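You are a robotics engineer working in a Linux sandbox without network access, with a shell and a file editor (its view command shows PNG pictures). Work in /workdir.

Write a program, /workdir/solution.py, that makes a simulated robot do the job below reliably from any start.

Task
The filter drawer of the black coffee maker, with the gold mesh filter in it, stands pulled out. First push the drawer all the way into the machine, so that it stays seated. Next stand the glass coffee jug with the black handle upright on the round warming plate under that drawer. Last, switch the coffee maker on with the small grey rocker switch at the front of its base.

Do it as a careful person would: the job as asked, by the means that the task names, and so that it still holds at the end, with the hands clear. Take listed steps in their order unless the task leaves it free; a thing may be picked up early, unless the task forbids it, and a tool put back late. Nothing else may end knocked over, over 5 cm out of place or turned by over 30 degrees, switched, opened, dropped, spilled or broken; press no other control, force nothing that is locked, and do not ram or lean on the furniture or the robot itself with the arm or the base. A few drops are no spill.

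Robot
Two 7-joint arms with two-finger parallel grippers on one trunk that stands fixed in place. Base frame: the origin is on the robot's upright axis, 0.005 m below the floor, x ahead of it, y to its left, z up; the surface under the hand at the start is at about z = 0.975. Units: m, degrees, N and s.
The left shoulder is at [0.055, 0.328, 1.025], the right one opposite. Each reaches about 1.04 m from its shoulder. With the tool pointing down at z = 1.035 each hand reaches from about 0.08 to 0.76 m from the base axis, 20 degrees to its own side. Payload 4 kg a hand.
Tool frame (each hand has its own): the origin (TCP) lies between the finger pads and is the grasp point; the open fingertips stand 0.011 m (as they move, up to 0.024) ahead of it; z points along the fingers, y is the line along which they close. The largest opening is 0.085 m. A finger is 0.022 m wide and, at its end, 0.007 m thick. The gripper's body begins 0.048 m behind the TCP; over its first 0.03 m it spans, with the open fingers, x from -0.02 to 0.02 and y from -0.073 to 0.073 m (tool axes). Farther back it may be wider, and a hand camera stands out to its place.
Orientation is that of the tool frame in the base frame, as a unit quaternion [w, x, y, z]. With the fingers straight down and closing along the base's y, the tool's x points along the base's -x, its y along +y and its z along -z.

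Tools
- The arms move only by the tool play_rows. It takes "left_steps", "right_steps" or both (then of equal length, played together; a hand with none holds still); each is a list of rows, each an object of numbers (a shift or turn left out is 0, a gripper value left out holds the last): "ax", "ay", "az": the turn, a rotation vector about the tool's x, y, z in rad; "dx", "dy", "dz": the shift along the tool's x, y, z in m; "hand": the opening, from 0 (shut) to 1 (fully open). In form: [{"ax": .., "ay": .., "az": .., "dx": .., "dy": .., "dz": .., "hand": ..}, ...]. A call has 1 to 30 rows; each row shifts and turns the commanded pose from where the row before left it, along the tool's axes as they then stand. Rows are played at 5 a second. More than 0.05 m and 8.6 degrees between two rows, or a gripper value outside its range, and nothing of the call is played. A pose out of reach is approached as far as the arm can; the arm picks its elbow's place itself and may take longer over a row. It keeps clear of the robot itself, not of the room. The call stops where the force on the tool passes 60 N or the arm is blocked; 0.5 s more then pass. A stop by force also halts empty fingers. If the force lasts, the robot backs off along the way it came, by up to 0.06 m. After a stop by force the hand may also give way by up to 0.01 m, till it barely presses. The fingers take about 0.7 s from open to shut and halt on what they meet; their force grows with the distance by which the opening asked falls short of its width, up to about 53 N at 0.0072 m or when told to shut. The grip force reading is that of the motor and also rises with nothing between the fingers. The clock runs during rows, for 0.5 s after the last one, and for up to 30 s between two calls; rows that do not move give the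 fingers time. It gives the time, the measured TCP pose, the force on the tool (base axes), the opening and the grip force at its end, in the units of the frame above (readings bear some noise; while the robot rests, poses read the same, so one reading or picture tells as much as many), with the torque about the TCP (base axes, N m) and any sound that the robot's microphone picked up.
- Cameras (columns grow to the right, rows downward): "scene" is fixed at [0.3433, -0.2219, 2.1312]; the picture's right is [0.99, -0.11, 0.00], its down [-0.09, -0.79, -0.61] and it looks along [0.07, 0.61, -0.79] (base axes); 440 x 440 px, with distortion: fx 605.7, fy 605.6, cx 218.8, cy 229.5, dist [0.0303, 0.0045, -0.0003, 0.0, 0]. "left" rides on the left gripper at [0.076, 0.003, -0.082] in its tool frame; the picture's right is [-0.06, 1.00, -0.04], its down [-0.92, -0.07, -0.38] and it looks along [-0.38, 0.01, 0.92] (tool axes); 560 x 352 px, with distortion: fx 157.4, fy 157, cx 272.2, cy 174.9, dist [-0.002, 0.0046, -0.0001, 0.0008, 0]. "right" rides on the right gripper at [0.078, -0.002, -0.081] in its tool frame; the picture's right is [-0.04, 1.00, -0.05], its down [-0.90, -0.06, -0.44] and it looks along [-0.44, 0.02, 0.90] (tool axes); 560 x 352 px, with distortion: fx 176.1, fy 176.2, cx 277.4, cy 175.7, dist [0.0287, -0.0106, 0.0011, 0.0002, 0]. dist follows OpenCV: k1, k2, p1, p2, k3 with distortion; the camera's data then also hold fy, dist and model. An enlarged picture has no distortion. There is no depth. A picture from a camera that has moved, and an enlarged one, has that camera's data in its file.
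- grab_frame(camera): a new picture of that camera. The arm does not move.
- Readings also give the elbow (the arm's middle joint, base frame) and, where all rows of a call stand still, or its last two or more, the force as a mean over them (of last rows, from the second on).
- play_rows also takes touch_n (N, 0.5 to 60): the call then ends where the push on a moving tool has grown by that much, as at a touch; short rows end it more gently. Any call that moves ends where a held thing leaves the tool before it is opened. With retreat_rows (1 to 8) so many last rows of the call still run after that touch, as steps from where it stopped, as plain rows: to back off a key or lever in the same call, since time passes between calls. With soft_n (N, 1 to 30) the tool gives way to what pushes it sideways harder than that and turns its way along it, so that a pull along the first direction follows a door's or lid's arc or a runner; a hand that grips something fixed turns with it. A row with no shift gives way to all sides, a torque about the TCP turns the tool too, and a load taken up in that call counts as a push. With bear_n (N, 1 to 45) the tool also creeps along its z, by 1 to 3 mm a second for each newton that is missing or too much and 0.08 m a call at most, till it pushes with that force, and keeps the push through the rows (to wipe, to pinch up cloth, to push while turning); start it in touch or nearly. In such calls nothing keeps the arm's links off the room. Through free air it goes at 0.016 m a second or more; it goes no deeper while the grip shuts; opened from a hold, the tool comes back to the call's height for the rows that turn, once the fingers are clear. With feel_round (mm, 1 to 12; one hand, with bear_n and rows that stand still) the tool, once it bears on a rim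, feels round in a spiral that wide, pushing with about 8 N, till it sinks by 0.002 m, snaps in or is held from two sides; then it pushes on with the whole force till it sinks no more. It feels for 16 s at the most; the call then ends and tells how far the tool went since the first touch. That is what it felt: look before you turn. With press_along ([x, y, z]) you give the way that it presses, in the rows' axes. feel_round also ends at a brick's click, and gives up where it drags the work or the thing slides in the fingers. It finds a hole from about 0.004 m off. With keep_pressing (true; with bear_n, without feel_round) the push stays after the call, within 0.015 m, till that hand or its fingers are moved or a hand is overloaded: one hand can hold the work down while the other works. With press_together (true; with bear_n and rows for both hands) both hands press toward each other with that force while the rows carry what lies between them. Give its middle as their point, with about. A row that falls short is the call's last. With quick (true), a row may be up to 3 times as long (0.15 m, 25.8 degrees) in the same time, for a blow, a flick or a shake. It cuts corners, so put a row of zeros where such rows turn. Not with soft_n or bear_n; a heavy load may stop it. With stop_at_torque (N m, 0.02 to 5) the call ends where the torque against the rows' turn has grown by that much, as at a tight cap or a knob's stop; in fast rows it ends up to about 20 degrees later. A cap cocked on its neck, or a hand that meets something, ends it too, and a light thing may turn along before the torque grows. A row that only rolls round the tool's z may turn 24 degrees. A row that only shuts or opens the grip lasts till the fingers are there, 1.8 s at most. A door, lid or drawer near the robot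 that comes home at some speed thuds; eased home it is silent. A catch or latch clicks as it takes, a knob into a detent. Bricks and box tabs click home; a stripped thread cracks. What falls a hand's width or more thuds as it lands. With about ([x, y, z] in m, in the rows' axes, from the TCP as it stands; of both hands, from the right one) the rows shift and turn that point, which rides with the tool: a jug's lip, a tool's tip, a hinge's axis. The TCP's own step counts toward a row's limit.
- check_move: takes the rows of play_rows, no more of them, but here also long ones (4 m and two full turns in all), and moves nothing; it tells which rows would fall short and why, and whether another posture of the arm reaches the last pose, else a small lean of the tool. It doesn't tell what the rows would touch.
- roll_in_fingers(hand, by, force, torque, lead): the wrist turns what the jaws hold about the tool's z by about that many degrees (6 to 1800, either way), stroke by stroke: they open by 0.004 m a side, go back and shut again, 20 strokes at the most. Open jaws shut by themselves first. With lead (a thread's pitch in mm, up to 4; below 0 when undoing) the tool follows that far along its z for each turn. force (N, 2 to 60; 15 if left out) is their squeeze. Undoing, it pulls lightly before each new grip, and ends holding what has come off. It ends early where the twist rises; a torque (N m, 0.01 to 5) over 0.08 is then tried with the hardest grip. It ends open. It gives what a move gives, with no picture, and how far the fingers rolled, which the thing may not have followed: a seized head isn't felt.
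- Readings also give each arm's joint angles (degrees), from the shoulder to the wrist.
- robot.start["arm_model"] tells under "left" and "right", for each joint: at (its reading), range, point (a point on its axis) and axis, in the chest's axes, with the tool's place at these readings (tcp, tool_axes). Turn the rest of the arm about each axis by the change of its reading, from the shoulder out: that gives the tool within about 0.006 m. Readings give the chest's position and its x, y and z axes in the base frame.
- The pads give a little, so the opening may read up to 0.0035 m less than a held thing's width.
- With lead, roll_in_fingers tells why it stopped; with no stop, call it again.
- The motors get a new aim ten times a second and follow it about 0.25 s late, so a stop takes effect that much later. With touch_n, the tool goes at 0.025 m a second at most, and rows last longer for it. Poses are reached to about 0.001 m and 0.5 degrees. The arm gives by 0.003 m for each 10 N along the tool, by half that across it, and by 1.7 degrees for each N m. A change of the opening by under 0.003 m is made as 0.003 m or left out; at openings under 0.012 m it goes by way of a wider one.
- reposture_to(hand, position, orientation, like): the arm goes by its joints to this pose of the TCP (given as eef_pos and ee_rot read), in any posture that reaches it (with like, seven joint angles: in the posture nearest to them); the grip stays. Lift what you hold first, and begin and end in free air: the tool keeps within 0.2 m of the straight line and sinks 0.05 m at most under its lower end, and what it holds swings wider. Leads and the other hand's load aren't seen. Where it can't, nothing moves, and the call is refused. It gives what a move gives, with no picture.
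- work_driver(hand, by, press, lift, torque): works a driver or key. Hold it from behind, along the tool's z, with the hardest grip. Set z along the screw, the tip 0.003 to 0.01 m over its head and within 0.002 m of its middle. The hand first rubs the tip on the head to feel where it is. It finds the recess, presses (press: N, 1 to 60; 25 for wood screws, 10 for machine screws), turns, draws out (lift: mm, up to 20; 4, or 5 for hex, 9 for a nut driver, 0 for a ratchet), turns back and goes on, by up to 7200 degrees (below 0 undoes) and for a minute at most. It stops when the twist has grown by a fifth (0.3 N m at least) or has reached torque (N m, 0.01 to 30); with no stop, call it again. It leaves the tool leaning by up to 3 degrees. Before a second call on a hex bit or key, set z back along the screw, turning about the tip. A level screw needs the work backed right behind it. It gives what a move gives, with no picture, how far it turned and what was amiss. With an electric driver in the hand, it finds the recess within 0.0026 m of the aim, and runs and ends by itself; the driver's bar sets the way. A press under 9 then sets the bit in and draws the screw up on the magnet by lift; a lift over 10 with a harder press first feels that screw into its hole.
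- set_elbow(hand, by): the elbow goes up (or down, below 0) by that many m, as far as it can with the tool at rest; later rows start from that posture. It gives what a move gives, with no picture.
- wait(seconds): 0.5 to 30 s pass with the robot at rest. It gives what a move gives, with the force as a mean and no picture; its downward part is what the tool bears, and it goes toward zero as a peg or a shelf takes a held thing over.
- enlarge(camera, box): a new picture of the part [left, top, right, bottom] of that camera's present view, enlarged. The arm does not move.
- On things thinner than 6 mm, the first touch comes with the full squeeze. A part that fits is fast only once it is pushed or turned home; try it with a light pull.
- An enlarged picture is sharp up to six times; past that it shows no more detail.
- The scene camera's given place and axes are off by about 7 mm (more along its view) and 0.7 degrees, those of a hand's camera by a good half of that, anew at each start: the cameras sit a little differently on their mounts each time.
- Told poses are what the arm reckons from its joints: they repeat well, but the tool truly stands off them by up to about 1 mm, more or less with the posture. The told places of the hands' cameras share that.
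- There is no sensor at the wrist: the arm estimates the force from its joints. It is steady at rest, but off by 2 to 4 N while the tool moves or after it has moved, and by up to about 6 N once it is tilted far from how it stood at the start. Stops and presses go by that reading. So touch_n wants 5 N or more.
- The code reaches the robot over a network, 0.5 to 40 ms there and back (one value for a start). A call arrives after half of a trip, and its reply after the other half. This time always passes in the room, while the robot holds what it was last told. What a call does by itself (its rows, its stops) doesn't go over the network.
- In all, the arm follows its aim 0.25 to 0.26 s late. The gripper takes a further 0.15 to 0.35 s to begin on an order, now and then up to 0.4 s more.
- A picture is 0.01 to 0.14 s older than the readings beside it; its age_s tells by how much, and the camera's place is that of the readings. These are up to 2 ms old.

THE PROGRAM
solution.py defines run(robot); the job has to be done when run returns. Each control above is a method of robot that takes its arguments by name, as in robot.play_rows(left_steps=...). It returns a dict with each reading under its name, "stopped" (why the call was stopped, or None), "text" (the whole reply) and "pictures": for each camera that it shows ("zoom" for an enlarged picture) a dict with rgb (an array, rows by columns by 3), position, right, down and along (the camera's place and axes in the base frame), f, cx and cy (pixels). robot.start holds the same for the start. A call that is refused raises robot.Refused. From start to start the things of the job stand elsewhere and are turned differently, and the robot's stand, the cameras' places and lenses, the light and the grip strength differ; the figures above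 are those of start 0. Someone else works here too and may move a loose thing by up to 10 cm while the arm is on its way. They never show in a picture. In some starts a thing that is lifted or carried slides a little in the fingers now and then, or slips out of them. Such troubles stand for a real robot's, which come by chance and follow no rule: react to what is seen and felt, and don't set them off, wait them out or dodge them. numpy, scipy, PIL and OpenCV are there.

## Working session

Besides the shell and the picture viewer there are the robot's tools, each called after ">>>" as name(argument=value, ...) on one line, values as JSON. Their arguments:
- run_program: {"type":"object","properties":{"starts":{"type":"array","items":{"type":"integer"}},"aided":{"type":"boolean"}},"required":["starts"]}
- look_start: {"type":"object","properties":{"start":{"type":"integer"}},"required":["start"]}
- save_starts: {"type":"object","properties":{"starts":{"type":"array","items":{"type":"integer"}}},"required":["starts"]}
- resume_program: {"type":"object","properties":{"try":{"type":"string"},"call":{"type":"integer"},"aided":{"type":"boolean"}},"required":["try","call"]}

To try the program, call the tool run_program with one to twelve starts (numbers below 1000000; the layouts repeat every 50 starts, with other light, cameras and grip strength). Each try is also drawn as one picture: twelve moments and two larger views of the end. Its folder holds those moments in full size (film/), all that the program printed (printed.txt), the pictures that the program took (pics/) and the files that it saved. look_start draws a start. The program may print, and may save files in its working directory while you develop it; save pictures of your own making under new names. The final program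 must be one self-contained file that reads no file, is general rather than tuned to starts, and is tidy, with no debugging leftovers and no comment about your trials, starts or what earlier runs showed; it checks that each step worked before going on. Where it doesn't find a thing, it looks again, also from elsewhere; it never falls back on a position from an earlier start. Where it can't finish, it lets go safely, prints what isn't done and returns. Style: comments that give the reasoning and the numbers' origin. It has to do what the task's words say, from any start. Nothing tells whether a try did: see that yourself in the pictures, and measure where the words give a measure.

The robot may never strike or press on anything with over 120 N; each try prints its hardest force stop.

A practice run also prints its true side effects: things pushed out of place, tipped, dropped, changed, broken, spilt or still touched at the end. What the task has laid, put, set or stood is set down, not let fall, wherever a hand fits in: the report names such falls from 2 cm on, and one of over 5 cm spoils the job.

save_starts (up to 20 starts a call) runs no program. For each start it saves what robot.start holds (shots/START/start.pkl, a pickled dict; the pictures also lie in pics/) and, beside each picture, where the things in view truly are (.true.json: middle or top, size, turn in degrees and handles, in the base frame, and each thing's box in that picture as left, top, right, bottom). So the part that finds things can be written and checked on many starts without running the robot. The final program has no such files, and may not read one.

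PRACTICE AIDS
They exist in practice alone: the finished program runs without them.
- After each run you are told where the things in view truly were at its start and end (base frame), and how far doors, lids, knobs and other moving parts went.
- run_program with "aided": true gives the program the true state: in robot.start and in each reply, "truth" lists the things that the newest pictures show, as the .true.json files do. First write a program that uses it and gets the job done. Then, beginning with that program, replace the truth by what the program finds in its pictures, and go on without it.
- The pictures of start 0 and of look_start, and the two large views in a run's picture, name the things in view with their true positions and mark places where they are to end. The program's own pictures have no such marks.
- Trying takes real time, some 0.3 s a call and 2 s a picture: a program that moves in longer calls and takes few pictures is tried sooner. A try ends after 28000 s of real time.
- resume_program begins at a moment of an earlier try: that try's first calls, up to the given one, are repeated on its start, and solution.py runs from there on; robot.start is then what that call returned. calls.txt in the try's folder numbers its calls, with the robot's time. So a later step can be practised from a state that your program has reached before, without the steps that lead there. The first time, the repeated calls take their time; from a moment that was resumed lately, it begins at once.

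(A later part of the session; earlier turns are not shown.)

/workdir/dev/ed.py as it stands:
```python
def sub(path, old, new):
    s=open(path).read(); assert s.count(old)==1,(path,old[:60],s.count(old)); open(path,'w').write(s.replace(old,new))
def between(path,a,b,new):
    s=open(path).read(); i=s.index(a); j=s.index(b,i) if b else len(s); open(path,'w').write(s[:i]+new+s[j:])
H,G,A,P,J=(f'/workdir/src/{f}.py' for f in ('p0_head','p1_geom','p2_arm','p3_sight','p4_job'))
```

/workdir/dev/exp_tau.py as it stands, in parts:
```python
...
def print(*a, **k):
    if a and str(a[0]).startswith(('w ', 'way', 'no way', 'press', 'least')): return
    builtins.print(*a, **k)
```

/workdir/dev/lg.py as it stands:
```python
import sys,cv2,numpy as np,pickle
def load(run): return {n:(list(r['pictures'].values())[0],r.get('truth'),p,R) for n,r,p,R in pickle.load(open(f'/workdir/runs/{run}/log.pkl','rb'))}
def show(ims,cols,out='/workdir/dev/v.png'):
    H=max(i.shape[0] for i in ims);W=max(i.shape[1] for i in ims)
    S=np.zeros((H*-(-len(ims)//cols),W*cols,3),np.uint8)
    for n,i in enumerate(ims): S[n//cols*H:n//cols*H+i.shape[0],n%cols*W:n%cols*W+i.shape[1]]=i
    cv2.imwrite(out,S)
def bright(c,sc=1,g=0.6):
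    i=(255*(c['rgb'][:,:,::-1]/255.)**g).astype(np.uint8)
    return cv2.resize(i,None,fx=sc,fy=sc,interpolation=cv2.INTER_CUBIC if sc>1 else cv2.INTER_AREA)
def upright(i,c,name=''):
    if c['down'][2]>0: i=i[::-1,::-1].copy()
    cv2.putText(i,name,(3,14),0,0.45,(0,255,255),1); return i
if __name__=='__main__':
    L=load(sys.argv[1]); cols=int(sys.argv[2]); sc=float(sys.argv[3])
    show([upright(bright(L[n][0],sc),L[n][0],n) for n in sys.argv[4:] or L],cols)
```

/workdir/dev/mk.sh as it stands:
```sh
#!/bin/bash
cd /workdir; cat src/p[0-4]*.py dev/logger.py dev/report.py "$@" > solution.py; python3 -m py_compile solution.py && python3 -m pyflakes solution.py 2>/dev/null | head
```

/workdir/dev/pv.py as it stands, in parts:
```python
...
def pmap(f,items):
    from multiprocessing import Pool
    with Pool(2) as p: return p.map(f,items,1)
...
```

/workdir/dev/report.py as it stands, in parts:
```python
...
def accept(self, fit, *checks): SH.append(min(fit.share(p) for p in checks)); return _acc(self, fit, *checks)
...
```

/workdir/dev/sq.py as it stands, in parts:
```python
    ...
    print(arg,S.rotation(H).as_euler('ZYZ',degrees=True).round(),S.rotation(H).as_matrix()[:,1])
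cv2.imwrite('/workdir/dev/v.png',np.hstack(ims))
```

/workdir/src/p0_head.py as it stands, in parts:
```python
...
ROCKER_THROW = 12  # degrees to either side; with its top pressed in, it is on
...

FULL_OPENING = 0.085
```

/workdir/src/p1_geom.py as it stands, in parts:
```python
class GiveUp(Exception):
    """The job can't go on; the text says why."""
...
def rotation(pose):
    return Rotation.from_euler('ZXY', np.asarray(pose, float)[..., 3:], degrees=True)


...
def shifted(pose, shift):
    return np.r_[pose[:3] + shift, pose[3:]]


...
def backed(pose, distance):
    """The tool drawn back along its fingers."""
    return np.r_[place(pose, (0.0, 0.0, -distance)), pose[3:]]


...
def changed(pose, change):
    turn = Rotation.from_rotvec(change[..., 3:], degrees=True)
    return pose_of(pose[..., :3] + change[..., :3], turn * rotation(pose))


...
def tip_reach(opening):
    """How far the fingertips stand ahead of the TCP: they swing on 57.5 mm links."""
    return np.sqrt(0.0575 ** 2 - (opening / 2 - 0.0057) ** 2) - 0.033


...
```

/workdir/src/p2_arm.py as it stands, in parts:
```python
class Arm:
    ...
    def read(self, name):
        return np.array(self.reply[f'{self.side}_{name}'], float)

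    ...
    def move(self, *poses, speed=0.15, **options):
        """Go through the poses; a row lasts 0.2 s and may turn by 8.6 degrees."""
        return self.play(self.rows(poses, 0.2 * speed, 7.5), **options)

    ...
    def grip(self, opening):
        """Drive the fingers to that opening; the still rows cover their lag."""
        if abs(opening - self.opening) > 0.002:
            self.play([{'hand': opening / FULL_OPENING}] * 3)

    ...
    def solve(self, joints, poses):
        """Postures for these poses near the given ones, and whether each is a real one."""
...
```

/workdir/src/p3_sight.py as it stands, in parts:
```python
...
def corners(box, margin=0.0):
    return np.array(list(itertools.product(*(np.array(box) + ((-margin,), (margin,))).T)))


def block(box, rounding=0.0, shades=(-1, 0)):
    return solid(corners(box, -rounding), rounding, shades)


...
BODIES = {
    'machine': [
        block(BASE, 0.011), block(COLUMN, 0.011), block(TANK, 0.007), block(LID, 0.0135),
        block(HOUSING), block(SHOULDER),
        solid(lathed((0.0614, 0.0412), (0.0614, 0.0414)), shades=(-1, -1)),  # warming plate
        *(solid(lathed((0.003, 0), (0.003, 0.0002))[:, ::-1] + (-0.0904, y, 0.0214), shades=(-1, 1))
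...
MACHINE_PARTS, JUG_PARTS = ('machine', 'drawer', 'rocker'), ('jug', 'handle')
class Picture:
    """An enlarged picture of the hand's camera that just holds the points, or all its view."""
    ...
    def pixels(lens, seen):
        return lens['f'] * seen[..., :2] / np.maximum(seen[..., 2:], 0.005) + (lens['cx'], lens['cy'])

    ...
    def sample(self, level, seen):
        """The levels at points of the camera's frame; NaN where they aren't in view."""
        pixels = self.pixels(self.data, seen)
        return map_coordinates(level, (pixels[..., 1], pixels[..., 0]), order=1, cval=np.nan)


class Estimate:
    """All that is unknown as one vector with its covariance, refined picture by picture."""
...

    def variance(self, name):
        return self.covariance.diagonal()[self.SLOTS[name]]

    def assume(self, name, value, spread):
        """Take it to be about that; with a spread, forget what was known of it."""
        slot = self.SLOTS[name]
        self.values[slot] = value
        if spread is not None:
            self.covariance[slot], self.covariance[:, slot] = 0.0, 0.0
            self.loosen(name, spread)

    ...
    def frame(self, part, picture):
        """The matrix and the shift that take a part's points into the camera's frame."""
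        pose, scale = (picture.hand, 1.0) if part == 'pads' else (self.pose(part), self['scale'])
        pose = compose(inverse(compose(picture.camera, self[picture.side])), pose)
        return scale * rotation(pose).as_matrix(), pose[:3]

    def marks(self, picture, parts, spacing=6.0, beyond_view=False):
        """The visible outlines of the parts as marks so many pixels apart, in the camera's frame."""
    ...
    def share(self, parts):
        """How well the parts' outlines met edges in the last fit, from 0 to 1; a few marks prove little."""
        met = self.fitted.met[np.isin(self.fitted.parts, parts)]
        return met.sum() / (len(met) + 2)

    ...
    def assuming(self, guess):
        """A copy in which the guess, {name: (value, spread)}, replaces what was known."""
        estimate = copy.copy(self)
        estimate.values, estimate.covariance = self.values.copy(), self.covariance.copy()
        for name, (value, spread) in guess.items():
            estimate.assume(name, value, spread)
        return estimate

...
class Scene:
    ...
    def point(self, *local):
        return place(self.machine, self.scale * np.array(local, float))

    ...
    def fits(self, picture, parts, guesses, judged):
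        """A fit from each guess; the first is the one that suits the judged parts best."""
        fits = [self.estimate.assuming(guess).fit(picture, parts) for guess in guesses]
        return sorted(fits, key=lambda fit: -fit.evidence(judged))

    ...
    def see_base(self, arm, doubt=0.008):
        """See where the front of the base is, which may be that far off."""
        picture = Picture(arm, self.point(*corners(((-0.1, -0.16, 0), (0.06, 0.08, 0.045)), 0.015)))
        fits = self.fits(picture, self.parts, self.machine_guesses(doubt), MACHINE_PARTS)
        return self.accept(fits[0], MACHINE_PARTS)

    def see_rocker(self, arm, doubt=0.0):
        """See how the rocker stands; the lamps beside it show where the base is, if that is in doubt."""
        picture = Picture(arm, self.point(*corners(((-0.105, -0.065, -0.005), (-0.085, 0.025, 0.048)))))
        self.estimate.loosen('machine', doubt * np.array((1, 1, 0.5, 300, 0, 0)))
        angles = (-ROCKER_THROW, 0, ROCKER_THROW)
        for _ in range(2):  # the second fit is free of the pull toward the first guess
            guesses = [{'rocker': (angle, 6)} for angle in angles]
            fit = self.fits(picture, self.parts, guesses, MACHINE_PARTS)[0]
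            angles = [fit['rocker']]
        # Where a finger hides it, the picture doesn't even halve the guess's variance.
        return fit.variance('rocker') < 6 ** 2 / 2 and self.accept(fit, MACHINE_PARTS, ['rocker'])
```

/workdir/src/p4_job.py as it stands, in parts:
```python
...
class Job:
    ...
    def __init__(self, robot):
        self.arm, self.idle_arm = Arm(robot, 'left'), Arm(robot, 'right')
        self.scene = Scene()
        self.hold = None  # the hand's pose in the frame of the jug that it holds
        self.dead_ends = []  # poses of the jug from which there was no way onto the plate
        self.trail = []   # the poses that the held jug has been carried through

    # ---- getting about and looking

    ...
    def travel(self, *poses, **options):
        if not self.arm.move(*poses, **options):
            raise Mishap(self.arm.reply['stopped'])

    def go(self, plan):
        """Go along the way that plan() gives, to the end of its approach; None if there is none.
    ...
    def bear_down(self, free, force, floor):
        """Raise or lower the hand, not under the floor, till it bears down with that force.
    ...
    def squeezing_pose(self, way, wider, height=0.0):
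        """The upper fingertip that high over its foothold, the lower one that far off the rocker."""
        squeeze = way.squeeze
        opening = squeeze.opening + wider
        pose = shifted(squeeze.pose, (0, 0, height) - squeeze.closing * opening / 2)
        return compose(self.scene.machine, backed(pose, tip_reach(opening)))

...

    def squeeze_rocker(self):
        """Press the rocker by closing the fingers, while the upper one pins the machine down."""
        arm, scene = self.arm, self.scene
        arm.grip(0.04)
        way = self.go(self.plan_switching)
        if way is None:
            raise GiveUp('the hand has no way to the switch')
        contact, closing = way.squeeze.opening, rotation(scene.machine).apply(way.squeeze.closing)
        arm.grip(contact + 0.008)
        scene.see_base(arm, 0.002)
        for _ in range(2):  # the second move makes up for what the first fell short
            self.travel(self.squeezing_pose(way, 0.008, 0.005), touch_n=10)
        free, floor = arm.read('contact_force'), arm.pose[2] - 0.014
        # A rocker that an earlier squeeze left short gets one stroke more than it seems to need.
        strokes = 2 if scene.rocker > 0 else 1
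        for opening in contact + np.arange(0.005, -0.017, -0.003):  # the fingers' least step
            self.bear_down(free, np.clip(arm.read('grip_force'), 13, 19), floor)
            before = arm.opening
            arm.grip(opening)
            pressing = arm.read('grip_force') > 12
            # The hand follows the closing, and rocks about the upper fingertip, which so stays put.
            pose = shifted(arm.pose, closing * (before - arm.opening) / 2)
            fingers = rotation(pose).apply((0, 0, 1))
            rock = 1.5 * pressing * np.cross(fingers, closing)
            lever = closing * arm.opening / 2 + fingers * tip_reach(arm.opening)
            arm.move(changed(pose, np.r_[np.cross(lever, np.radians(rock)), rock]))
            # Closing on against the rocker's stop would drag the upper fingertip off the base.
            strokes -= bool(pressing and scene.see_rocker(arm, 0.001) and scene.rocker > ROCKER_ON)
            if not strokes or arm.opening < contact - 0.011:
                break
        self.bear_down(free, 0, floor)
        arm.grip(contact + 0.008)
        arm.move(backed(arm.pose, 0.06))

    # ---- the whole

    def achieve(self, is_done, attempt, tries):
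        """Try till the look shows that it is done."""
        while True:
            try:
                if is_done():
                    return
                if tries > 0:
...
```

```bash
cd /workdir && cp -r src dev/src_bak_$(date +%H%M) && cat > /tmp/e.py <<'EOF'
import sys; sys.path.insert(0,'/workdir/dev')
from ed import *
between(J,'    def squeeze_rocker(self):','    # ---- the whole','''    def squeeze_rocker(self):
        """Press the rocker by closing the fingers, while the upper one pins the machine down.

        A stiff rocker feels just like one at its stop, and closing on against the stop would
        drag the upper fingertip off the base. So each try goes only one stroke deeper.
        """
        arm, scene = self.arm, self.scene
        arm.grip(0.04)
        way = self.go(self.plan_switching)
        if way is None:
            raise GiveUp('the hand has no way to the switch')
        contact, closing = way.squeeze.opening, rotation(scene.machine).apply(way.squeeze.closing)
        arm.grip(contact + 0.008)
        scene.see_base(arm, 0.002)
        for _ in range(2):  # the second move makes up for what the first fell short
            self.travel(self.squeezing_pose(way, 0.008, 0.005), touch_n=10)
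        free, floor = arm.read('contact_force'), arm.pose[2] - 0.014
        goal = contact - self.squeeze_depth
        self.squeeze_depth += STROKE
        # Asking for 5 mm less than there is gives some 20 N, which the foothold still bears.
        for opening in np.arange(contact + 0.005, goal - 0.005, -STROKE):
            self.bear_down(free, np.clip(arm.read('grip_force'), 13, 19), floor)
            before = arm.opening
            arm.grip(opening)
            # The hand follows the closing, and rocks about the upper fingertip, which so stays put.
            pose = shifted(arm.pose, closing * (before - arm.opening) / 2)
            fingers = rotation(pose).apply((0, 0, 1))
            rock = 1.5 * (arm.read('grip_force') > 12) * np.cross(fingers, closing)
            lever = closing * arm.opening / 2 + fingers * tip_reach(arm.opening)
            arm.move(changed(pose, np.r_[np.cross(lever, np.radians(rock)), rock]))
            if arm.opening < goal:
                break
        # Opened wide, a finger that has ridden up over the rocker would pull it back.
        arm.grip(arm.opening + STROKE)
        self.bear_down(free, 0, floor)
        lifted = shifted(arm.pose, (0, 0, 0.005))
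        arm.move(lifted, backed(lifted, 0.06))

''')
sub(J,"        self.trail = []   # the poses that the held jug has been carried through\n","        self.trail = []   # the poses that the held jug has been carried through\n        self.squeeze_depth = 0.0055  # how far the fingers close on the rocker: its throw, at first\n")
sub(H,"FULL_OPENING = 0.085\n","FULL_OPENING = 0.085\nSTROKE = 0.003  # the least step that the fingers make\n")
between(P,'    def see_rocker(self, arm',None,'''    def see_rocker(self, arm):
        """See how the rocker stands; the lamps beside it show exactly where the base is."""
        picture = Picture(arm, self.point(*corners(((-0.105, -0.065, -0.005), (-0.085, 0.025, 0.048)))))
        angles = (-ROCKER_THROW, 0, ROCKER_THROW)
        for _ in range(2):  # the second fit is free of the pull toward the first guess
            guesses = [{'rocker': (angle, 6)} for angle in angles]
            fit = self.fits(picture, self.parts, guesses, MACHINE_PARTS)[0]
            angles = [fit['rocker']]
        return self.accept(fit, MACHINE_PARTS, ['rocker'])
''')
between(P,'    def variance(self, name):','    def assume(self','')
EOF
python3 /tmp/e.py && dev/mk.sh
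```

```text
(no output)
```

>>> run_program(starts=[7], aided=true)

```text
start 7: the program ran to its end; ended at 163 s after 142 calls; force stops 0; side effects: none; picture: runs/032_start7/film.png
truly, at the start (base frame, m): filter drawer middle [0.657, 0.434, 1.082], slid to 0.1069 (shut 0.0, open 0.117); coffee carafe middle [0.516, 0.439, 0.922], turned -32.0 degrees; warming plate top [0.786, 0.424, 0.893], turned -94.0 degrees; coffee maker switch middle [0.702, 0.431, 0.874], turned to -12.0 degrees (shut -12.0, open 12.0); glass turntable plate middle [0.562, -0.045, 0.918], turned -94.0 degrees; glass turntable plate middle [0.562, -0.041, 0.909], turned -94.0 degrees; floral pot lid middle [0.564, 0.17, 0.95], turned -95.0 degrees; baking sheet middle [0.569, 0.046, 0.892], turned -93.0 degrees; baking sheet middle [0.569, 0.047, 0.88], turned -94.0 degrees; baking sheet middle [0.569, 0.052, 0.87], turned -96.0 degrees; drying mat middle [0.591, 0.027, 0.858], turned -94.0 degrees
truly, at the end (base frame, m): filter drawer middle [0.768, 0.429, 1.082], slid to 0.0 (shut 0.0, open 0.117); coffee carafe middle [0.77, 0.424, 0.959], turned -72.0 degrees; warming plate top [0.79, 0.427, 0.893], turned -96.0 degrees; coffee maker switch middle [0.706, 0.436, 0.874], turned to -12.0 degrees (shut -12.0, open 12.0); floral pot lid middle [0.564, 0.17, 0.95], turned -95.0 degrees; mesh coffee filter middle [0.788, 0.427, 1.095], turned -96.0 degrees; glass turntable plate middle [0.562, -0.045, 0.918], turned -94.0 degrees; glass turntable plate middle [0.562, -0.041, 0.909], turned -94.0 degrees; water tank middle [0.781, 0.319, 0.982], turned -96.0 degrees; baking sheet middle [0.569, 0.046, 0.892], turned -93.0 degrees; baking sheet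 middle [0.569, 0.047, 0.88], turned -94.0 degrees; baking sheet middle [0.569, 0.052, 0.87], turned -96.0 degrees; drying mat middle [0.591, 0.027, 0.858], turned -94.0 degrees; coffee maker middle [0.817, 0.39, 1.015], turned -96.0 degrees; little wooden sign middle [0.81, 0.177, 0.945], turned -94.0 degrees
truly, parts that move: filter drawer slides from 0 (shut) to 117 (open) mm: 106.9 at the start, -0 to 106.9 on the way, 0 at the end; coffee maker switch turns from -12 (shut) to 12 (open) degrees: -12 at the start, -12 to -12 on the way, -12 at the end; towel drawer slides from 0 (shut) to 357 (open) mm: 0 at the start, 0 to 0 on the way, 0 at the end
M90 121/120; M90 120/120; M84 -1/0; - 
 turn -34 12mm p90 c2.5; 
 place 203 12mm p45 c4.0; swing R68 11/-12; M89 -2/0;
```

```bash
cd /workdir/dev && export OMP_NUM_THREADS=1; cat ov.py; timeout 100 python3 ov.py 2 1.4 032_start7 | tail -12
```

```text
"""ov.py cols scale RUN idx...: logged pictures with the prior's (p) or the truth's outline."""
from pv import *
def prior(l):
    E=S.Estimate(); E.values,E.covariance=(a.copy() for a in l['prior']); return E
if __name__=='__main__':
    ims=[]
    for a in sys.argv[3:]:
        if 'start' in a: D=load(a); L=D['log']; print(' '.join(f"{i}:{l['name'].split('<')[0][4:]}" for i,l in enumerate(L))); continue
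        i=int(a.strip('t')); l=L[i]; E=prior(L[min(i+1,len(L)-1)])
        if 't' in a: set_truth(E,l)
        ims.append(overlay(E,picture(D,l),S.MACHINE_PARTS+S.JUG_PARTS*bool(E['jug'].any()),float(sys.argv[2]),a))
    if ims: show(ims,int(sys.argv[1]))
0:pads 1:_machine 2:_machine 3:machine 4:machine 5:machine 6:machine 7:machine 8:machine 9:base 10:base 11:base 12:base 13:machine 14:machine 15:machine 16:_jug 17:_jug 18:jug 19:jug 20:jug 21:jug 22:jug 23:jug 24:jug 25:jug 26:jug 27:base 28:rocker 29:machine 30:machine 31:machine 32:jug
```

```bash
cd /workdir/dev && export OMP_NUM_THREADS=1; timeout 100 python3 ov.py 2 1.5 032_start7 27 28 28t >/dev/null; grep -n "def show" -A8 lg.py
```

```text
3:def show(ims,cols,out='/workdir/dev/v.png'):
4-    H=max(i.shape[0] for i in ims);W=max(i.shape[1] for i in ims)
5-    S=np.zeros((H*-(-len(ims)//cols),W*cols,3),np.uint8)
6-    for n,i in enumerate(ims): S[n//cols*H:n//cols*H+i.shape[0],n%cols*W:n%cols*W+i.shape[1]]=i
7-    cv2.imwrite(out,S)
8-def bright(c,sc=1,g=0.6):
9-    i=(255*(c['rgb'][:,:,::-1]/255.)**g).astype(np.uint8)
10-    return cv2.resize(i,None,fx=sc,fy=sc,interpolation=cv2.INTER_CUBIC if sc>1 else cv2.INTER_AREA)
11-def upright(i,c,name=''):
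```

View /workdir/dev/v.png

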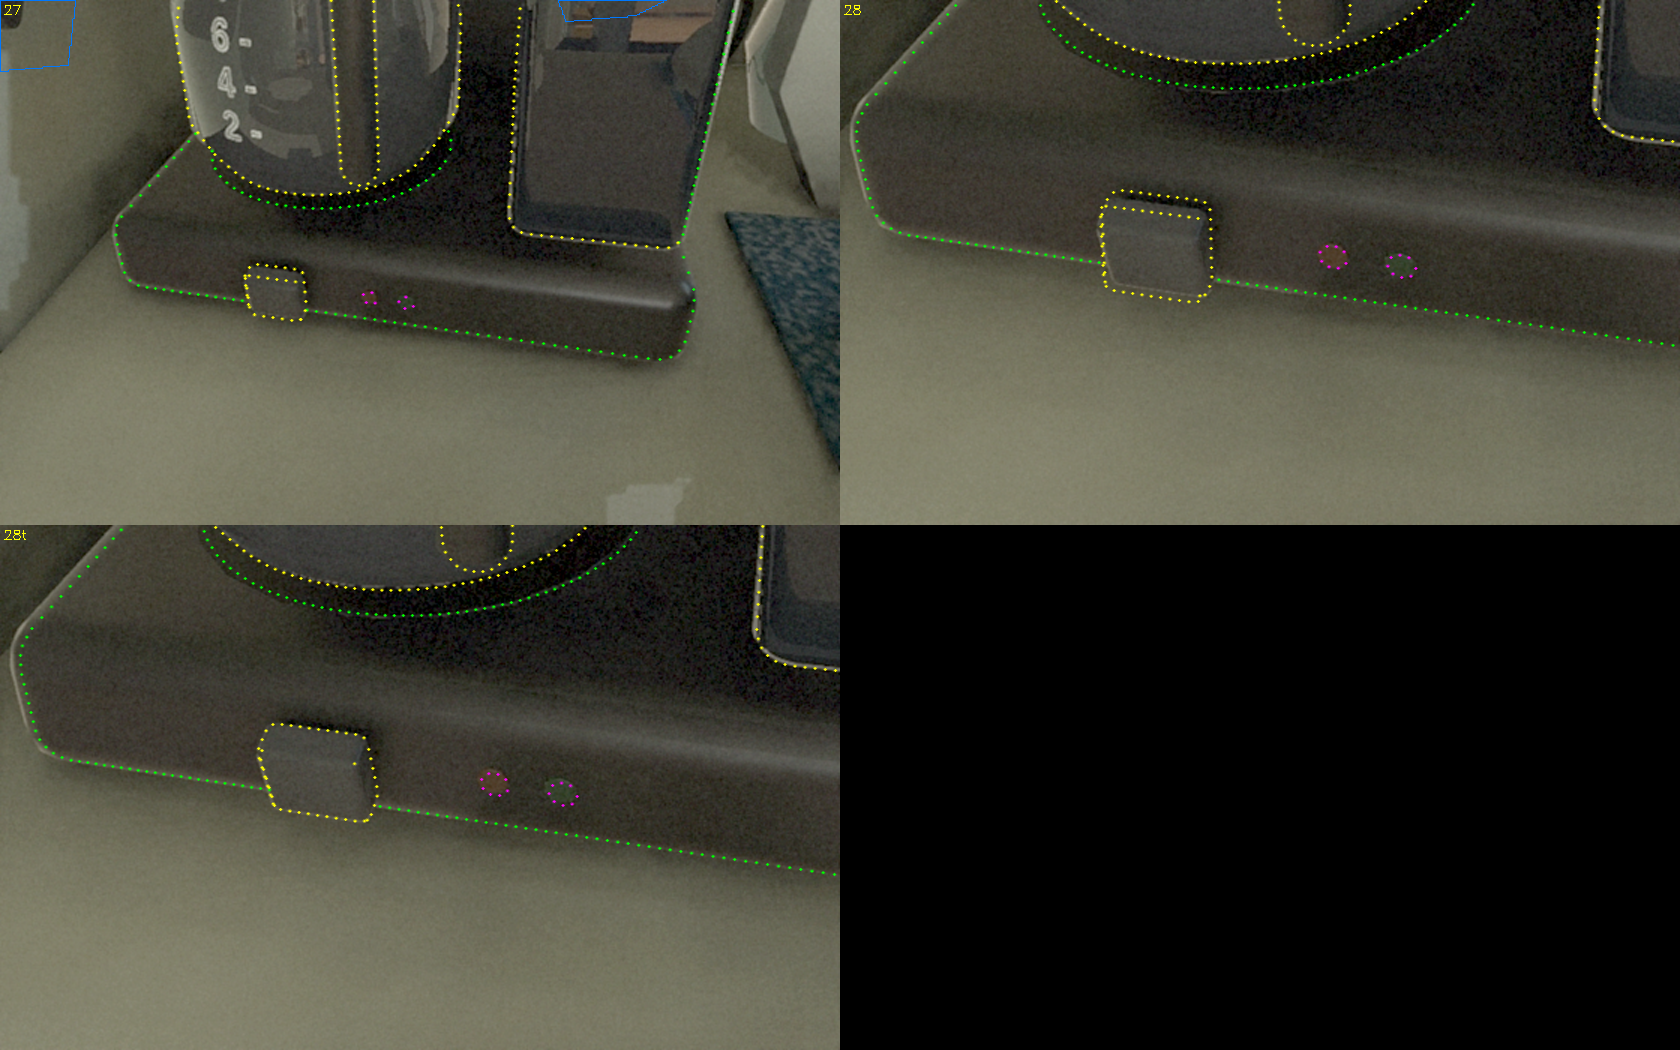

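```bash
cd /workdir/dev && export OMP_NUM_THREADS=1; cat tune_rock.py; cat tune3.py
```

```text
from ov import *
import os,copy
def collect():
    I=[]
    for r in RUNS:
        L=(D:=load(r))['log']; E0=calibrated(D); n=0
        for i,l in enumerate(L[:-1]):
            if l['name']=='sw_base' and L[i+1]['name']=='switch':
                ang=true_state(l['T'])[4]; sc=S.Scene(); sc.estimate=E=copy.deepcopy(E0); set_truth(E,l,0.001); sc.jug_known=True
                if np.linalg.norm(np.array(l['pic']['position'])-sc.point(*S.ROCKER_PIVOT))<0.24 or (n and ang<-10): continue
                n+=1; sc.see_base(replay_arm(D,l)); I.append(('F',r,i,sc.estimate,picture(D,L[i+1]),ang))
    for p in sorted(glob.glob('/workdir/runs/*/log.pkl')):
        r=p.split('/')[-2]
        if r<'026': continue
        L=(D:=load(r))['log']; last={}
        for i,l in enumerate(L):
            if l['name'].startswith(('rocker_is','see_rocker')) and l['T']:
                E=prior(l); kind='n' if l['opening']<0.07 else 'F'; ang=true_state(l['T'])[4]
                if abs(last.get(kind,99)-ang)<1: continue
                last[kind]=ang
                if kind=='n': E.loosen('machine',(0.001,0.001,0.0005,0.3,0,0))
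                I.append((kind,r,i,E,picture(D,l),ang))
    return I
I=collect()
def build(p,sh):
    p=np.array(p)*1e-3
    S.BODIES['rocker']=[S.block(((p[0],-p[2],p[3]),(p[1],p[2],p[4])),p[5],sh[:2])]+[S.block(((p[6]-1e-4,-p[7],p[8]),(p[6]+1e-4,p[7],p[9])),shades=sh[2:])]*(len(sh)>2)
PARTS=S.MACHINE_PARTS+('handle',)
def at_truth(a):
    p,sh,i=a; build(p,sh); k,r,_,E,P,ang=I[i]; F=E.assuming({'rocker':(ang,3)}).fit(P,PARTS); return F['rocker']-ang,F.share(['rocker'])
def free(a):
    p,sh,i=a; build(p,sh); k,r,_,E,P,ang=I[i]; F=max((E.assuming({'rocker':(g,6)}).fit(P,PARTS) for g in(-12,0,12)),key=lambda f:f.evidence(S.MACHINE_PARTS)); return F['rocker']-ang,F.share(['rocker'])
def report(p,sh,pool):
    R=np.array(pool.map(free,[(p,sh,i) for i in range(len(I))])); s=''
    for k in'Fn':
        for on in(0,1):
            e=R[[x[0]==k and (x[5]>-8)==on for x in I]]; s+=f' | {k}{on} n{len(e)} {e[:,0].mean():.1f}±{e[:,0].std():.1f} max{np.abs(e[:,0]).max():.0f} s{e[:,1].mean():.2f}'
    print(sh,s,flush=True)
P0=[-5.4,3.7,11.7,-11.5,10.5,2.6,-5.0,11.6,-11,10.7]
if __name__=='__main__':
    from multiprocessing import Pool
    with Pool(2) as pool:
        for sh in((-1,1,0,0),(0,0,0,0),(-1,1),(0,0),(-1,0),(0,1)): report(P0,sh,pool)
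from tune_rock import *
from multiprocessing import Pool
ALL=S.MACHINE_PARTS+S.JUG_PARTS
def var(a):
    v,i=a; k,r,_,E,P,ang=I[i]; E=E.assuming({})
    if k=='F' and 'L' in v: E.loosen('machine',(0.001,0.001,0.0005,0.3,0,0))
    if '3' in v: F=max((E.assuming({'rocker':(g,6)}).fit(P,ALL) for g in(-12,0,12)),key=lambda f:f.evidence(S.MACHINE_PARTS))
    else: F=E.assuming({'rocker':(0,12)}).fit(P,ALL)
    if 'R' in v: F=E.assuming({'rocker':(F['rocker'],6)}).fit(P,ALL)
    return F['rocker']-ang,F.share(['rocker']),F.covariance[20,20]**.5
with Pool(2) as pool:
    for v in('3L','3','3LR','3R','1','1R','1LR'):
        R=np.array(pool.map(var,[(v,i) for i in range(len(I))])); s=''
        for on in(0,1):
            e=R[[x[0]=='F' and (x[5]>-8)==on for x in I]]; s+=f' | F{on} {e[:,0].mean():.1f}±{e[:,0].std():.1f} [{e[:,0].min():.0f},{e[:,0].max():.0f}] s{e[:,1].min():.2f} sd{e[:,2].max():.1f}'
        print(v,s,' n:',*(f'{x[5]:.0f}{e[0]:+.0f}'+f'({e[2]:.0f})'*(v=='3') for x,e in zip(I,R) if x[0]=='n'))
```

```bash
cd /workdir/dev && export OMP_NUM_THREADS=1; cat > gal.py <<'EOF'
from tune_rock import *
def crop(E,P,n=190,half=0.024):
    A_,b_=E.frame('rocker',P); c=P.pixels(P.data,b_); h=half*P.data['f']/b_[2]
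    up=np.array([P.data['right'][2],P.data['down'][2]]); A=cv2.getRotationMatrix2D(tuple(c),np.degrees(np.arctan2(up[0],-up[1])),n/2/h); A[:,2]+=n/2-c
    g=cv2.warpAffine(P.data['rgb'][...,::-1].copy(),A,(n,n),flags=cv2.INTER_CUBIC).astype(float); return (255*(g/g.max())**0.6).astype(np.uint8),A
if __name__=='__main__':
    ims=[]
    for k,r,i,E,P,ang in sorted([x for x in I if x[0]=='F'],key=lambda x:x[5]):
        im,_=crop(E,P); cv2.putText(im,f'{r[:3]}/{r[9:]} {ang:.0f}',(3,14),0,0.45,(0,255,255)); ims.append(im)
    print(len(ims)); show(ims,9)
EOF
timeout 500 python3 gal.py
```

```text
68
```

View /workdir/dev/v.png

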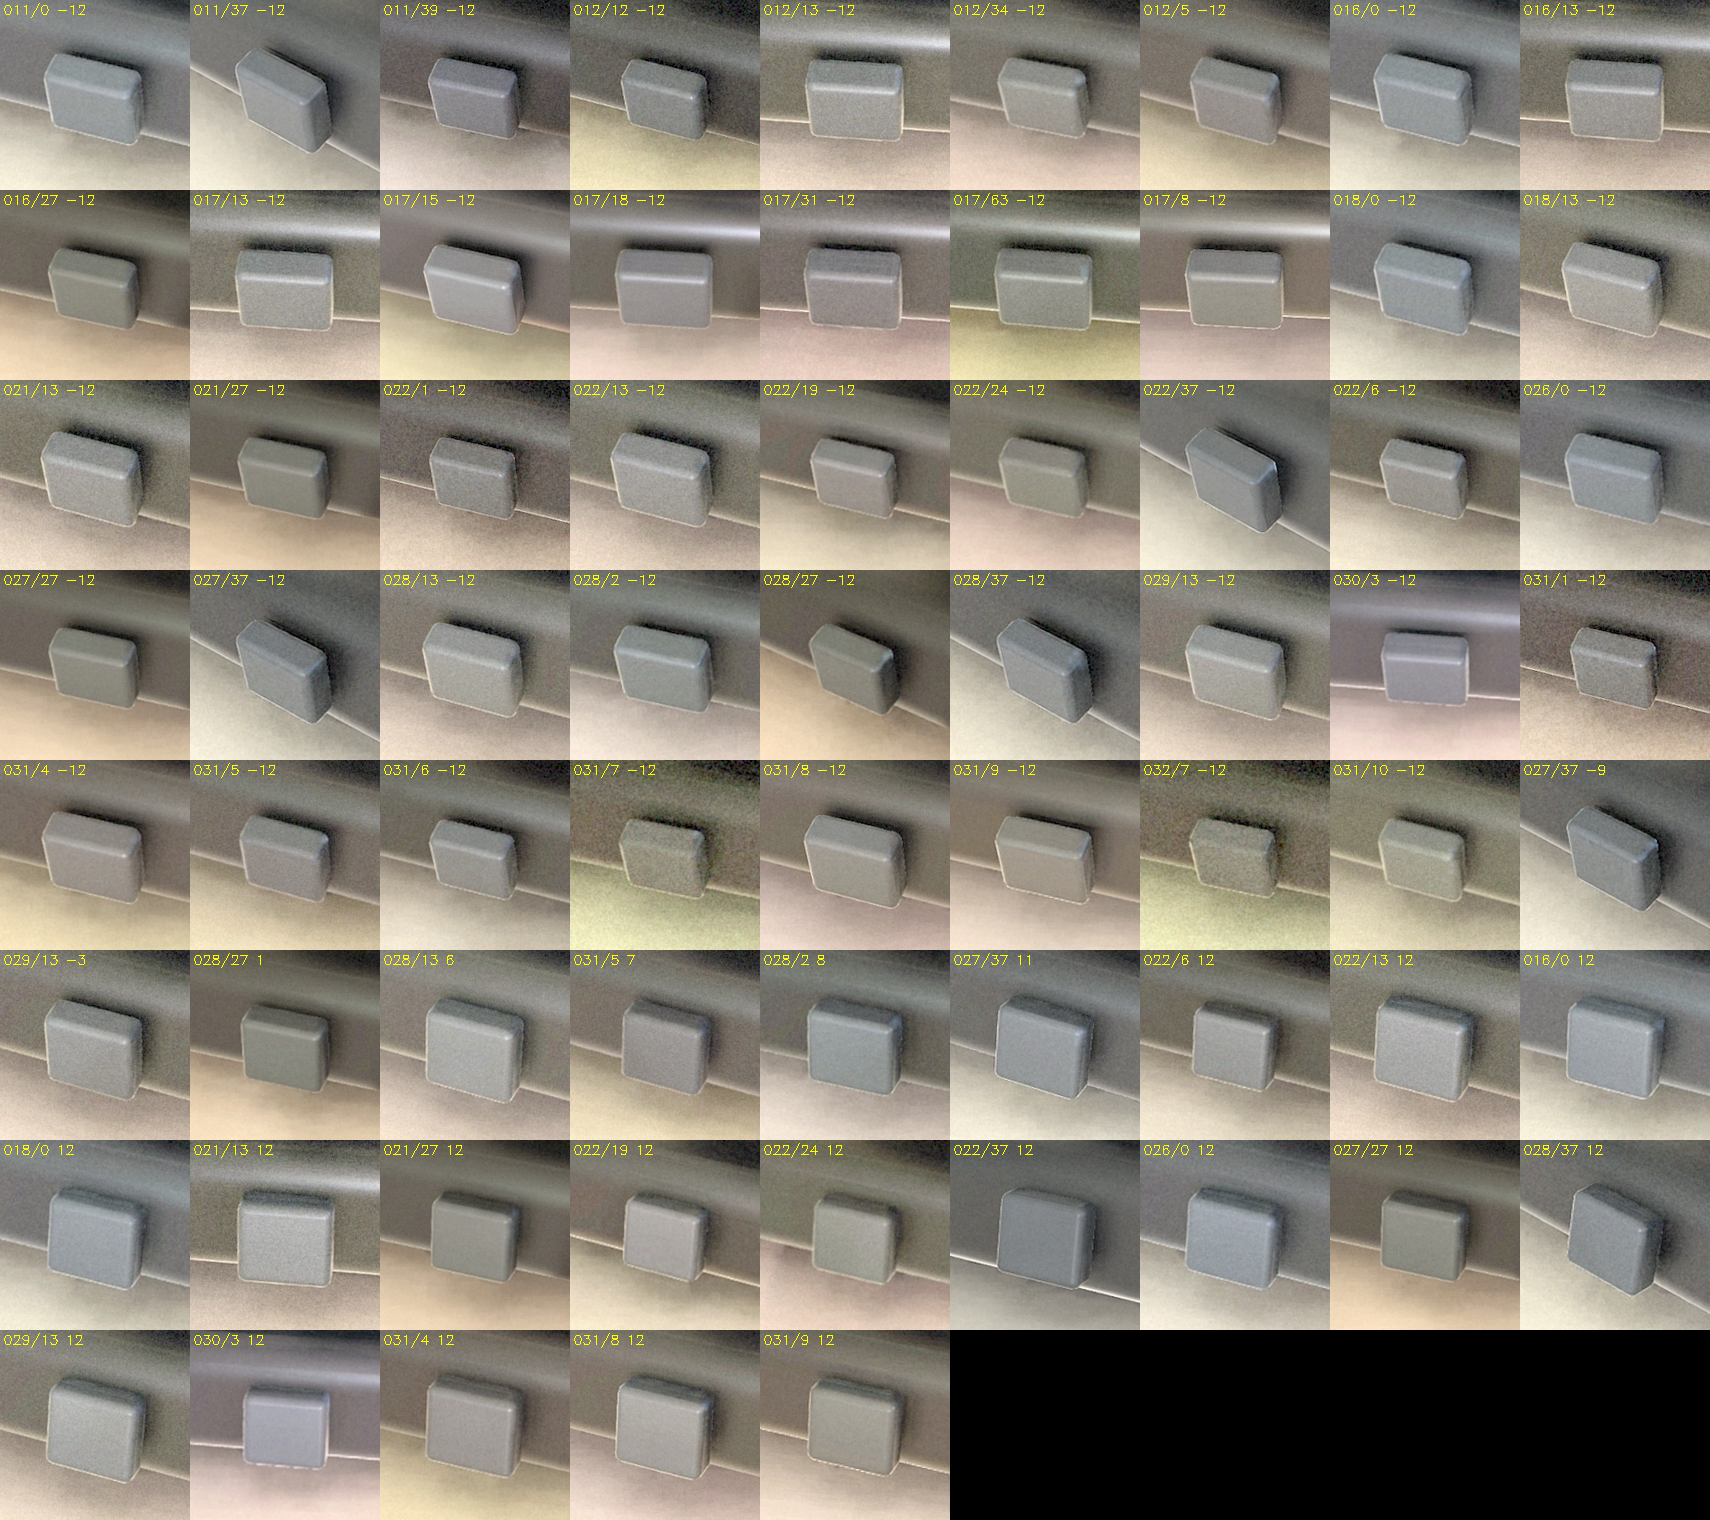

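```bash
cd /workdir/dev && export OMP_NUM_THREADS=1; cat > scan.py <<'EOF'
from tune_rock import *
I=[x for x in I if x[0]=='F']
ALL=S.MACHINE_PARTS+S.JUG_PARTS
# rectified mean pictures: the level in the rocker's face plane, for off and on
def rect(i):
    k,r,_,E,P,ang=I[i]; F=E.assuming({'rocker':(ang,0)}).fit(P,ALL); A,b=F.frame('rocker',P)
    y,z=np.meshgrid(np.arange(0.02,-0.02,-0.0001),np.arange(0.025,-0.02,-0.0001))
    pts=np.stack([np.full(y.shape,-0.0045),y,z],-1)@A.T+b
    eye=np.linalg.solve(F.frame('machine',P)[0],-F.frame('machine',P)[1])-S.ROCKER_PIVOT
    v=P.sample(P.level,pts); return v-np.nanmean(v[200:300,150:250]),np.degrees(np.arctan2(-eye[1],-eye[0])),np.degrees(np.arcsin(eye[2]/np.linalg.norm(eye))),ang
R=pmap(rect,range(len(I))); ims=[]
for lo,hi in((-13,-11),(11,13)):
    sel=[x for x in R if lo<x[3]<hi and 12<x[1]<30]; print(len(sel),np.mean([x[1:3] for x in sel],0),np.std([x[1:3] for x in sel],0))
    M=np.nanmean([x[0] for x in sel],0); G=np.hypot(*np.gradient(M))
    for X in((M+0.6)/1.4*255,G*6000):
        im=cv2.cvtColor(np.clip(X,0,255).astype(np.uint8),8)
        for t in range(0,450,50): im[t,:8]=im[t,-8:]=(0,255,0)
        for t in range(0,400,50): im[:8,t]=im[-8:,t]=(0,255,0)
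        ims.append(im)
show(ims,4)
EOF
timeout 500 python3 scan.py
```

```text
31 [22.72 40.88] [0.86 0.52]
14 [23.49 39.59] [1.44 3.18]
```

View /workdir/dev/v.png

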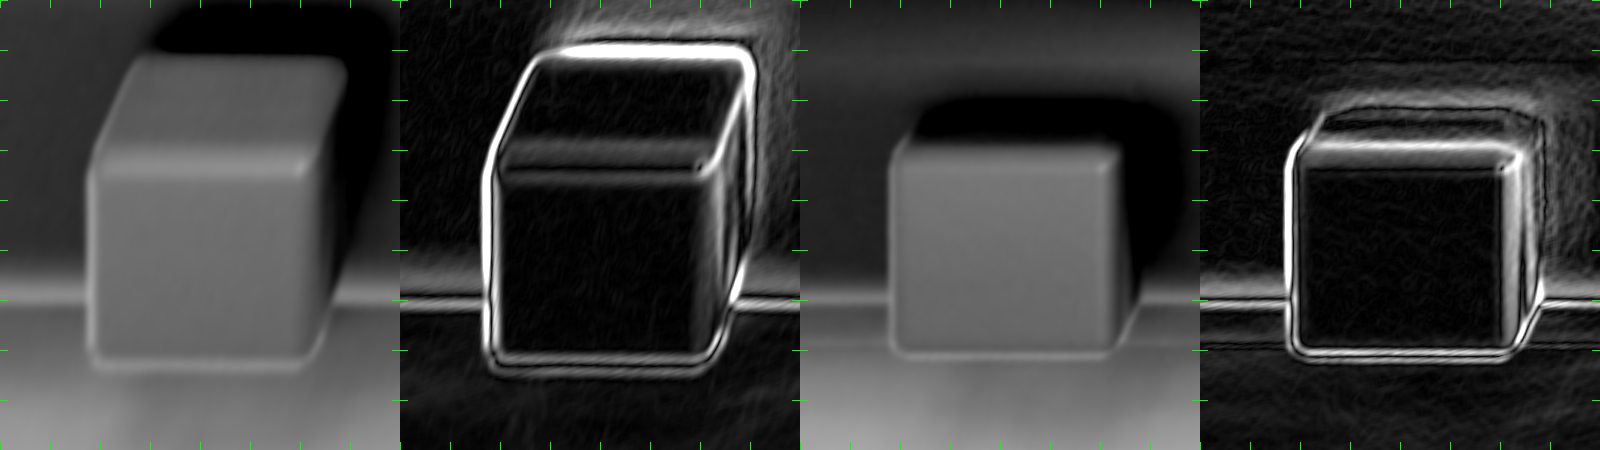

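```bash
cd /workdir/dev && export OMP_NUM_THREADS=1; cat > tune4.py <<'EOF'
from tune_rock import *
from scipy.ndimage import uniform_filter1d
from multiprocessing import Pool
I=[x for x in I if x[0]=='F']
ALL=S.MACHINE_PARTS+S.JUG_PARTS
R0=list(S.BODIES['rocker'])
def set_smooth(n):
    def edges(self, picture, marks, steps):
        across = marks.points[:, None] + (marks.normals * steps[:, None])[:, None] * self.OFFSETS[:, None]
        rise = np.nan_to_num(np.gradient(picture.sample(marks.level, across), axis=1))
        rise = uniform_filter1d(rise,n,axis=0)
        return np.where(marks.shades[:, None] * rise > 0, 0.0, rise ** 2)
    S.Estimate.edges=edges
def var(a):
    (n,sh,fx,noise),i=a; set_smooth(n); k,r,_,E,P,ang=I[i]
    S.BODIES['rocker']=[S.block(((-0.0054, -0.0117, -0.0112), (0.0042, 0.0117, 0.0105)), 0.0026, sh[:2])]
    if fx: S.BODIES['rocker'].append(S.block(((fx[0], -fx[1], fx[2]), (fx[0]+0.0002, fx[1], fx[3])), shades=sh[2:]))
    if noise:
        P=copy.copy(P); P.level=P.level+cv2.GaussianBlur(np.random.default_rng(i).normal(0,noise,P.level.shape).astype(np.float32),(0,0),1.0)
    Fs=[E.assuming({'rocker':(g,6)}).fit(P,ALL) for g in(-12,0,12)]
    F=max(Fs,key=lambda f:f.share(['rocker'])); F=E.assuming({'rocker':(F['rocker'],6)}).fit(P,ALL)
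    W=E.assuming({'rocker':(-12*np.sign(ang),1)}).fit(P,ALL)
    return F['rocker']-ang,F.share(['rocker']),F.share(['rocker'])-W.share(['rocker'])
if __name__=='__main__':
  old=(-0.0044,0.0109,-0.0098,0.01); new=(-0.0056,0.0109,-0.0098,0.0108)
  with Pool(2) as pool:
    for v in [(1,(0,0,0,0),old),(3,(0,0,0,0),old),(3,(0,0,0,0),new),(3,(-1,1,0,0),new),(3,(0,1,0,1),new),(3,(0,0),None),(3,(-1,1),None)]:
      for noise in(0,0.15):
        R=np.array(pool.map(var,[((*v,noise),i) for i in range(len(I))])); s=''
        for on in(0,1):
            e=R[[(x[5]>-8)==on for x in I]]; s+=f' | F{on} {e[:,0].mean():.1f}±{e[:,0].std():.1f} [{e[:,0].min():.0f},{e[:,0].max():.0f}] s{e[:,1].min():.2f} m{e[:,2].mean():.2f},{e[:,2].min():.2f}'
        print(v[:2],v[2] and v[2][0],noise,s,flush=True)
EOF
timeout 570 python3 tune4.py
```

```text
(1, (0, 0, 0, 0)) -0.0044 0  | F0 -0.5±0.9 [-3,1] s0.79 m0.21,0.06 | F1 0.8±0.8 [-1,2] s0.83 m0.26,0.11
(1, (0, 0, 0, 0)) -0.0044 0.15  | F0 -0.8±0.8 [-3,1] s0.83 m0.14,0.04 | F1 0.8±0.9 [-1,3] s0.83 m0.15,0.05
(3, (0, 0, 0, 0)) -0.0044 0  | F0 -0.7±0.9 [-3,1] s0.77 m0.25,0.09 | F1 0.8±0.9 [-1,3] s0.82 m0.29,0.13
(3, (0, 0, 0, 0)) -0.0044 0.15  | F0 -0.7±0.9 [-3,1] s0.76 m0.22,0.04 | F1 0.9±0.9 [-1,3] s0.82 m0.24,0.10
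(3, (0, 0, 0, 0)) -0.0056 0  | F0 -0.3±1.0 [-2,2] s0.75 m0.23,0.07 | F1 0.5±0.6 [-1,2] s0.81 m0.32,0.11
(3, (0, 0, 0, 0)) -0.0056 0.15  | F0 -0.4±1.1 [-3,3] s0.77 m0.20,0.07 | F1 0.6±0.6 [-1,2] s0.81 m0.26,0.08
(3, (-1, 1, 0, 0)) -0.0056 0  | F0 -0.9±0.7 [-3,0] s0.76 m0.37,0.27 | F1 -0.7±1.6 [-8,1] s0.68 m0.29,0.06
(3, (-1, 1, 0, 0)) -0.0056 0.15  | F0 -0.9±0.9 [-3,1] s0.74 m0.33,0.23 | F1 -0.2±1.1 [-4,2] s0.69 m0.24,0.05
(3, (0, 1, 0, 1)) -0.0056 0  | F0 0.3±0.7 [-1,2] s0.76 m0.34,0.19 | F1 -0.0±1.0 [-4,2] s0.71 m0.31,0.08
(3, (0, 1, 0, 1)) -0.0056 0.15  | F0 0.2±0.9 [-2,2] s0.73 m0.31,0.19 | F1 -0.2±1.7 [-6,2] s0.71 m0.27,0.06
(3, (0, 0)) None 0  | F0 -0.1±1.7 [-3,9] s0.83 m0.22,0.09 | F1 -0.2±2.5 [-9,5] s0.79 m0.25,0.07
(3, (0, 0)) None 0.15  | F0 -0.4±1.6 [-4,8] s0.73 m0.19,0.01 | F1 -0.5±2.8 [-9,5] s0.77 m0.21,0.06
(3, (-1, 1)) None 0  | F0 -1.3±0.8 [-5,0] s0.67 m0.50,0.39 | F1 -7.2±4.5 [-23,-3] s0.66 m0.27,0.07
(3, (-1, 1)) None 0.15  | F0 -1.5±0.9 [-6,0] s0.67 m0.47,0.33 | F1 -7.8±4.7 [-26,-3] s0.63 m0.24,0.02
```

```bash
cd /workdir/dev && export OMP_NUM_THREADS=1; python3 - <<'EOF'
s=open('tune4.py').read()
a=s.index("    for v in [(1,"); b=s.index("\n",a)
s=s[:a]+"    for v in [(1,(0,0,0,0),new),(1,(0,1,0,1),new),(3,(0,0,0,1),new),(3,(0,1,0,0),new),(5,(0,1,0,0),new),(5,(0,0,0,0),new)]:"+s[b:]
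open('tune4.py','w').write(s)
EOF
timeout 570 python3 tune4.py
```

```text
(1, (0, 0, 0, 0)) -0.0056 0  | F0 -0.3±0.9 [-2,2] s0.78 m0.19,0.04 | F1 0.5±0.6 [-1,2] s0.82 m0.28,0.08
(1, (0, 0, 0, 0)) -0.0056 0.15  | F0 -0.5±1.1 [-2,2] s0.79 m0.12,0.02 | F1 0.6±0.7 [-1,2] s0.81 m0.18,0.05
(1, (0, 1, 0, 1)) -0.0056 0  | F0 0.2±0.8 [-2,2] s0.77 m0.32,0.18 | F1 0.1±0.7 [-2,2] s0.71 m0.29,0.08
(1, (0, 1, 0, 1)) -0.0056 0.15  | F0 0.2±0.9 [-1,4] s0.78 m0.26,0.15 | F1 -0.1±1.4 [-4,2] s0.71 m0.20,0.04
(3, (0, 0, 0, 1)) -0.0056 0  | F0 0.6±0.8 [-1,2] s0.77 m0.24,0.06 | F1 0.5±0.6 [-1,2] s0.81 m0.33,0.16
(3, (0, 0, 0, 1)) -0.0056 0.15  | F0 0.6±0.8 [-1,3] s0.77 m0.20,0.09 | F1 0.6±0.7 [-1,2] s0.81 m0.28,0.11
(3, (0, 1, 0, 0)) -0.0056 0  | F0 -0.8±0.9 [-3,2] s0.76 m0.33,0.18 | F1 -0.1±1.1 [-4,2] s0.71 m0.30,0.08
(3, (0, 1, 0, 0)) -0.0056 0.15  | F0 -0.9±1.0 [-3,2] s0.74 m0.30,0.18 | F1 -0.1±1.4 [-5,2] s0.72 m0.25,0.04
(5, (0, 1, 0, 0)) -0.0056 0  | F0 -0.8±0.8 [-3,1] s0.76 m0.34,0.18 | F1 -0.0±1.1 [-4,2] s0.72 m0.33,0.11
(5, (0, 1, 0, 0)) -0.0056 0.15  | F0 -0.8±1.0 [-3,2] s0.73 m0.32,0.18 | F1 -0.1±1.5 [-5,2] s0.72 m0.28,0.06
(5, (0, 0, 0, 0)) -0.0056 0  | F0 -0.5±0.9 [-2,2] s0.75 m0.23,0.07 | F1 0.5±0.6 [-1,2] s0.81 m0.34,0.14
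(5, (0, 0, 0, 0)) -0.0056 0.15  | F0 -0.5±1.1 [-3,3] s0.73 m0.22,0.08 | F1 0.7±0.6 [-1,3] s0.80 m0.29,0.11
```

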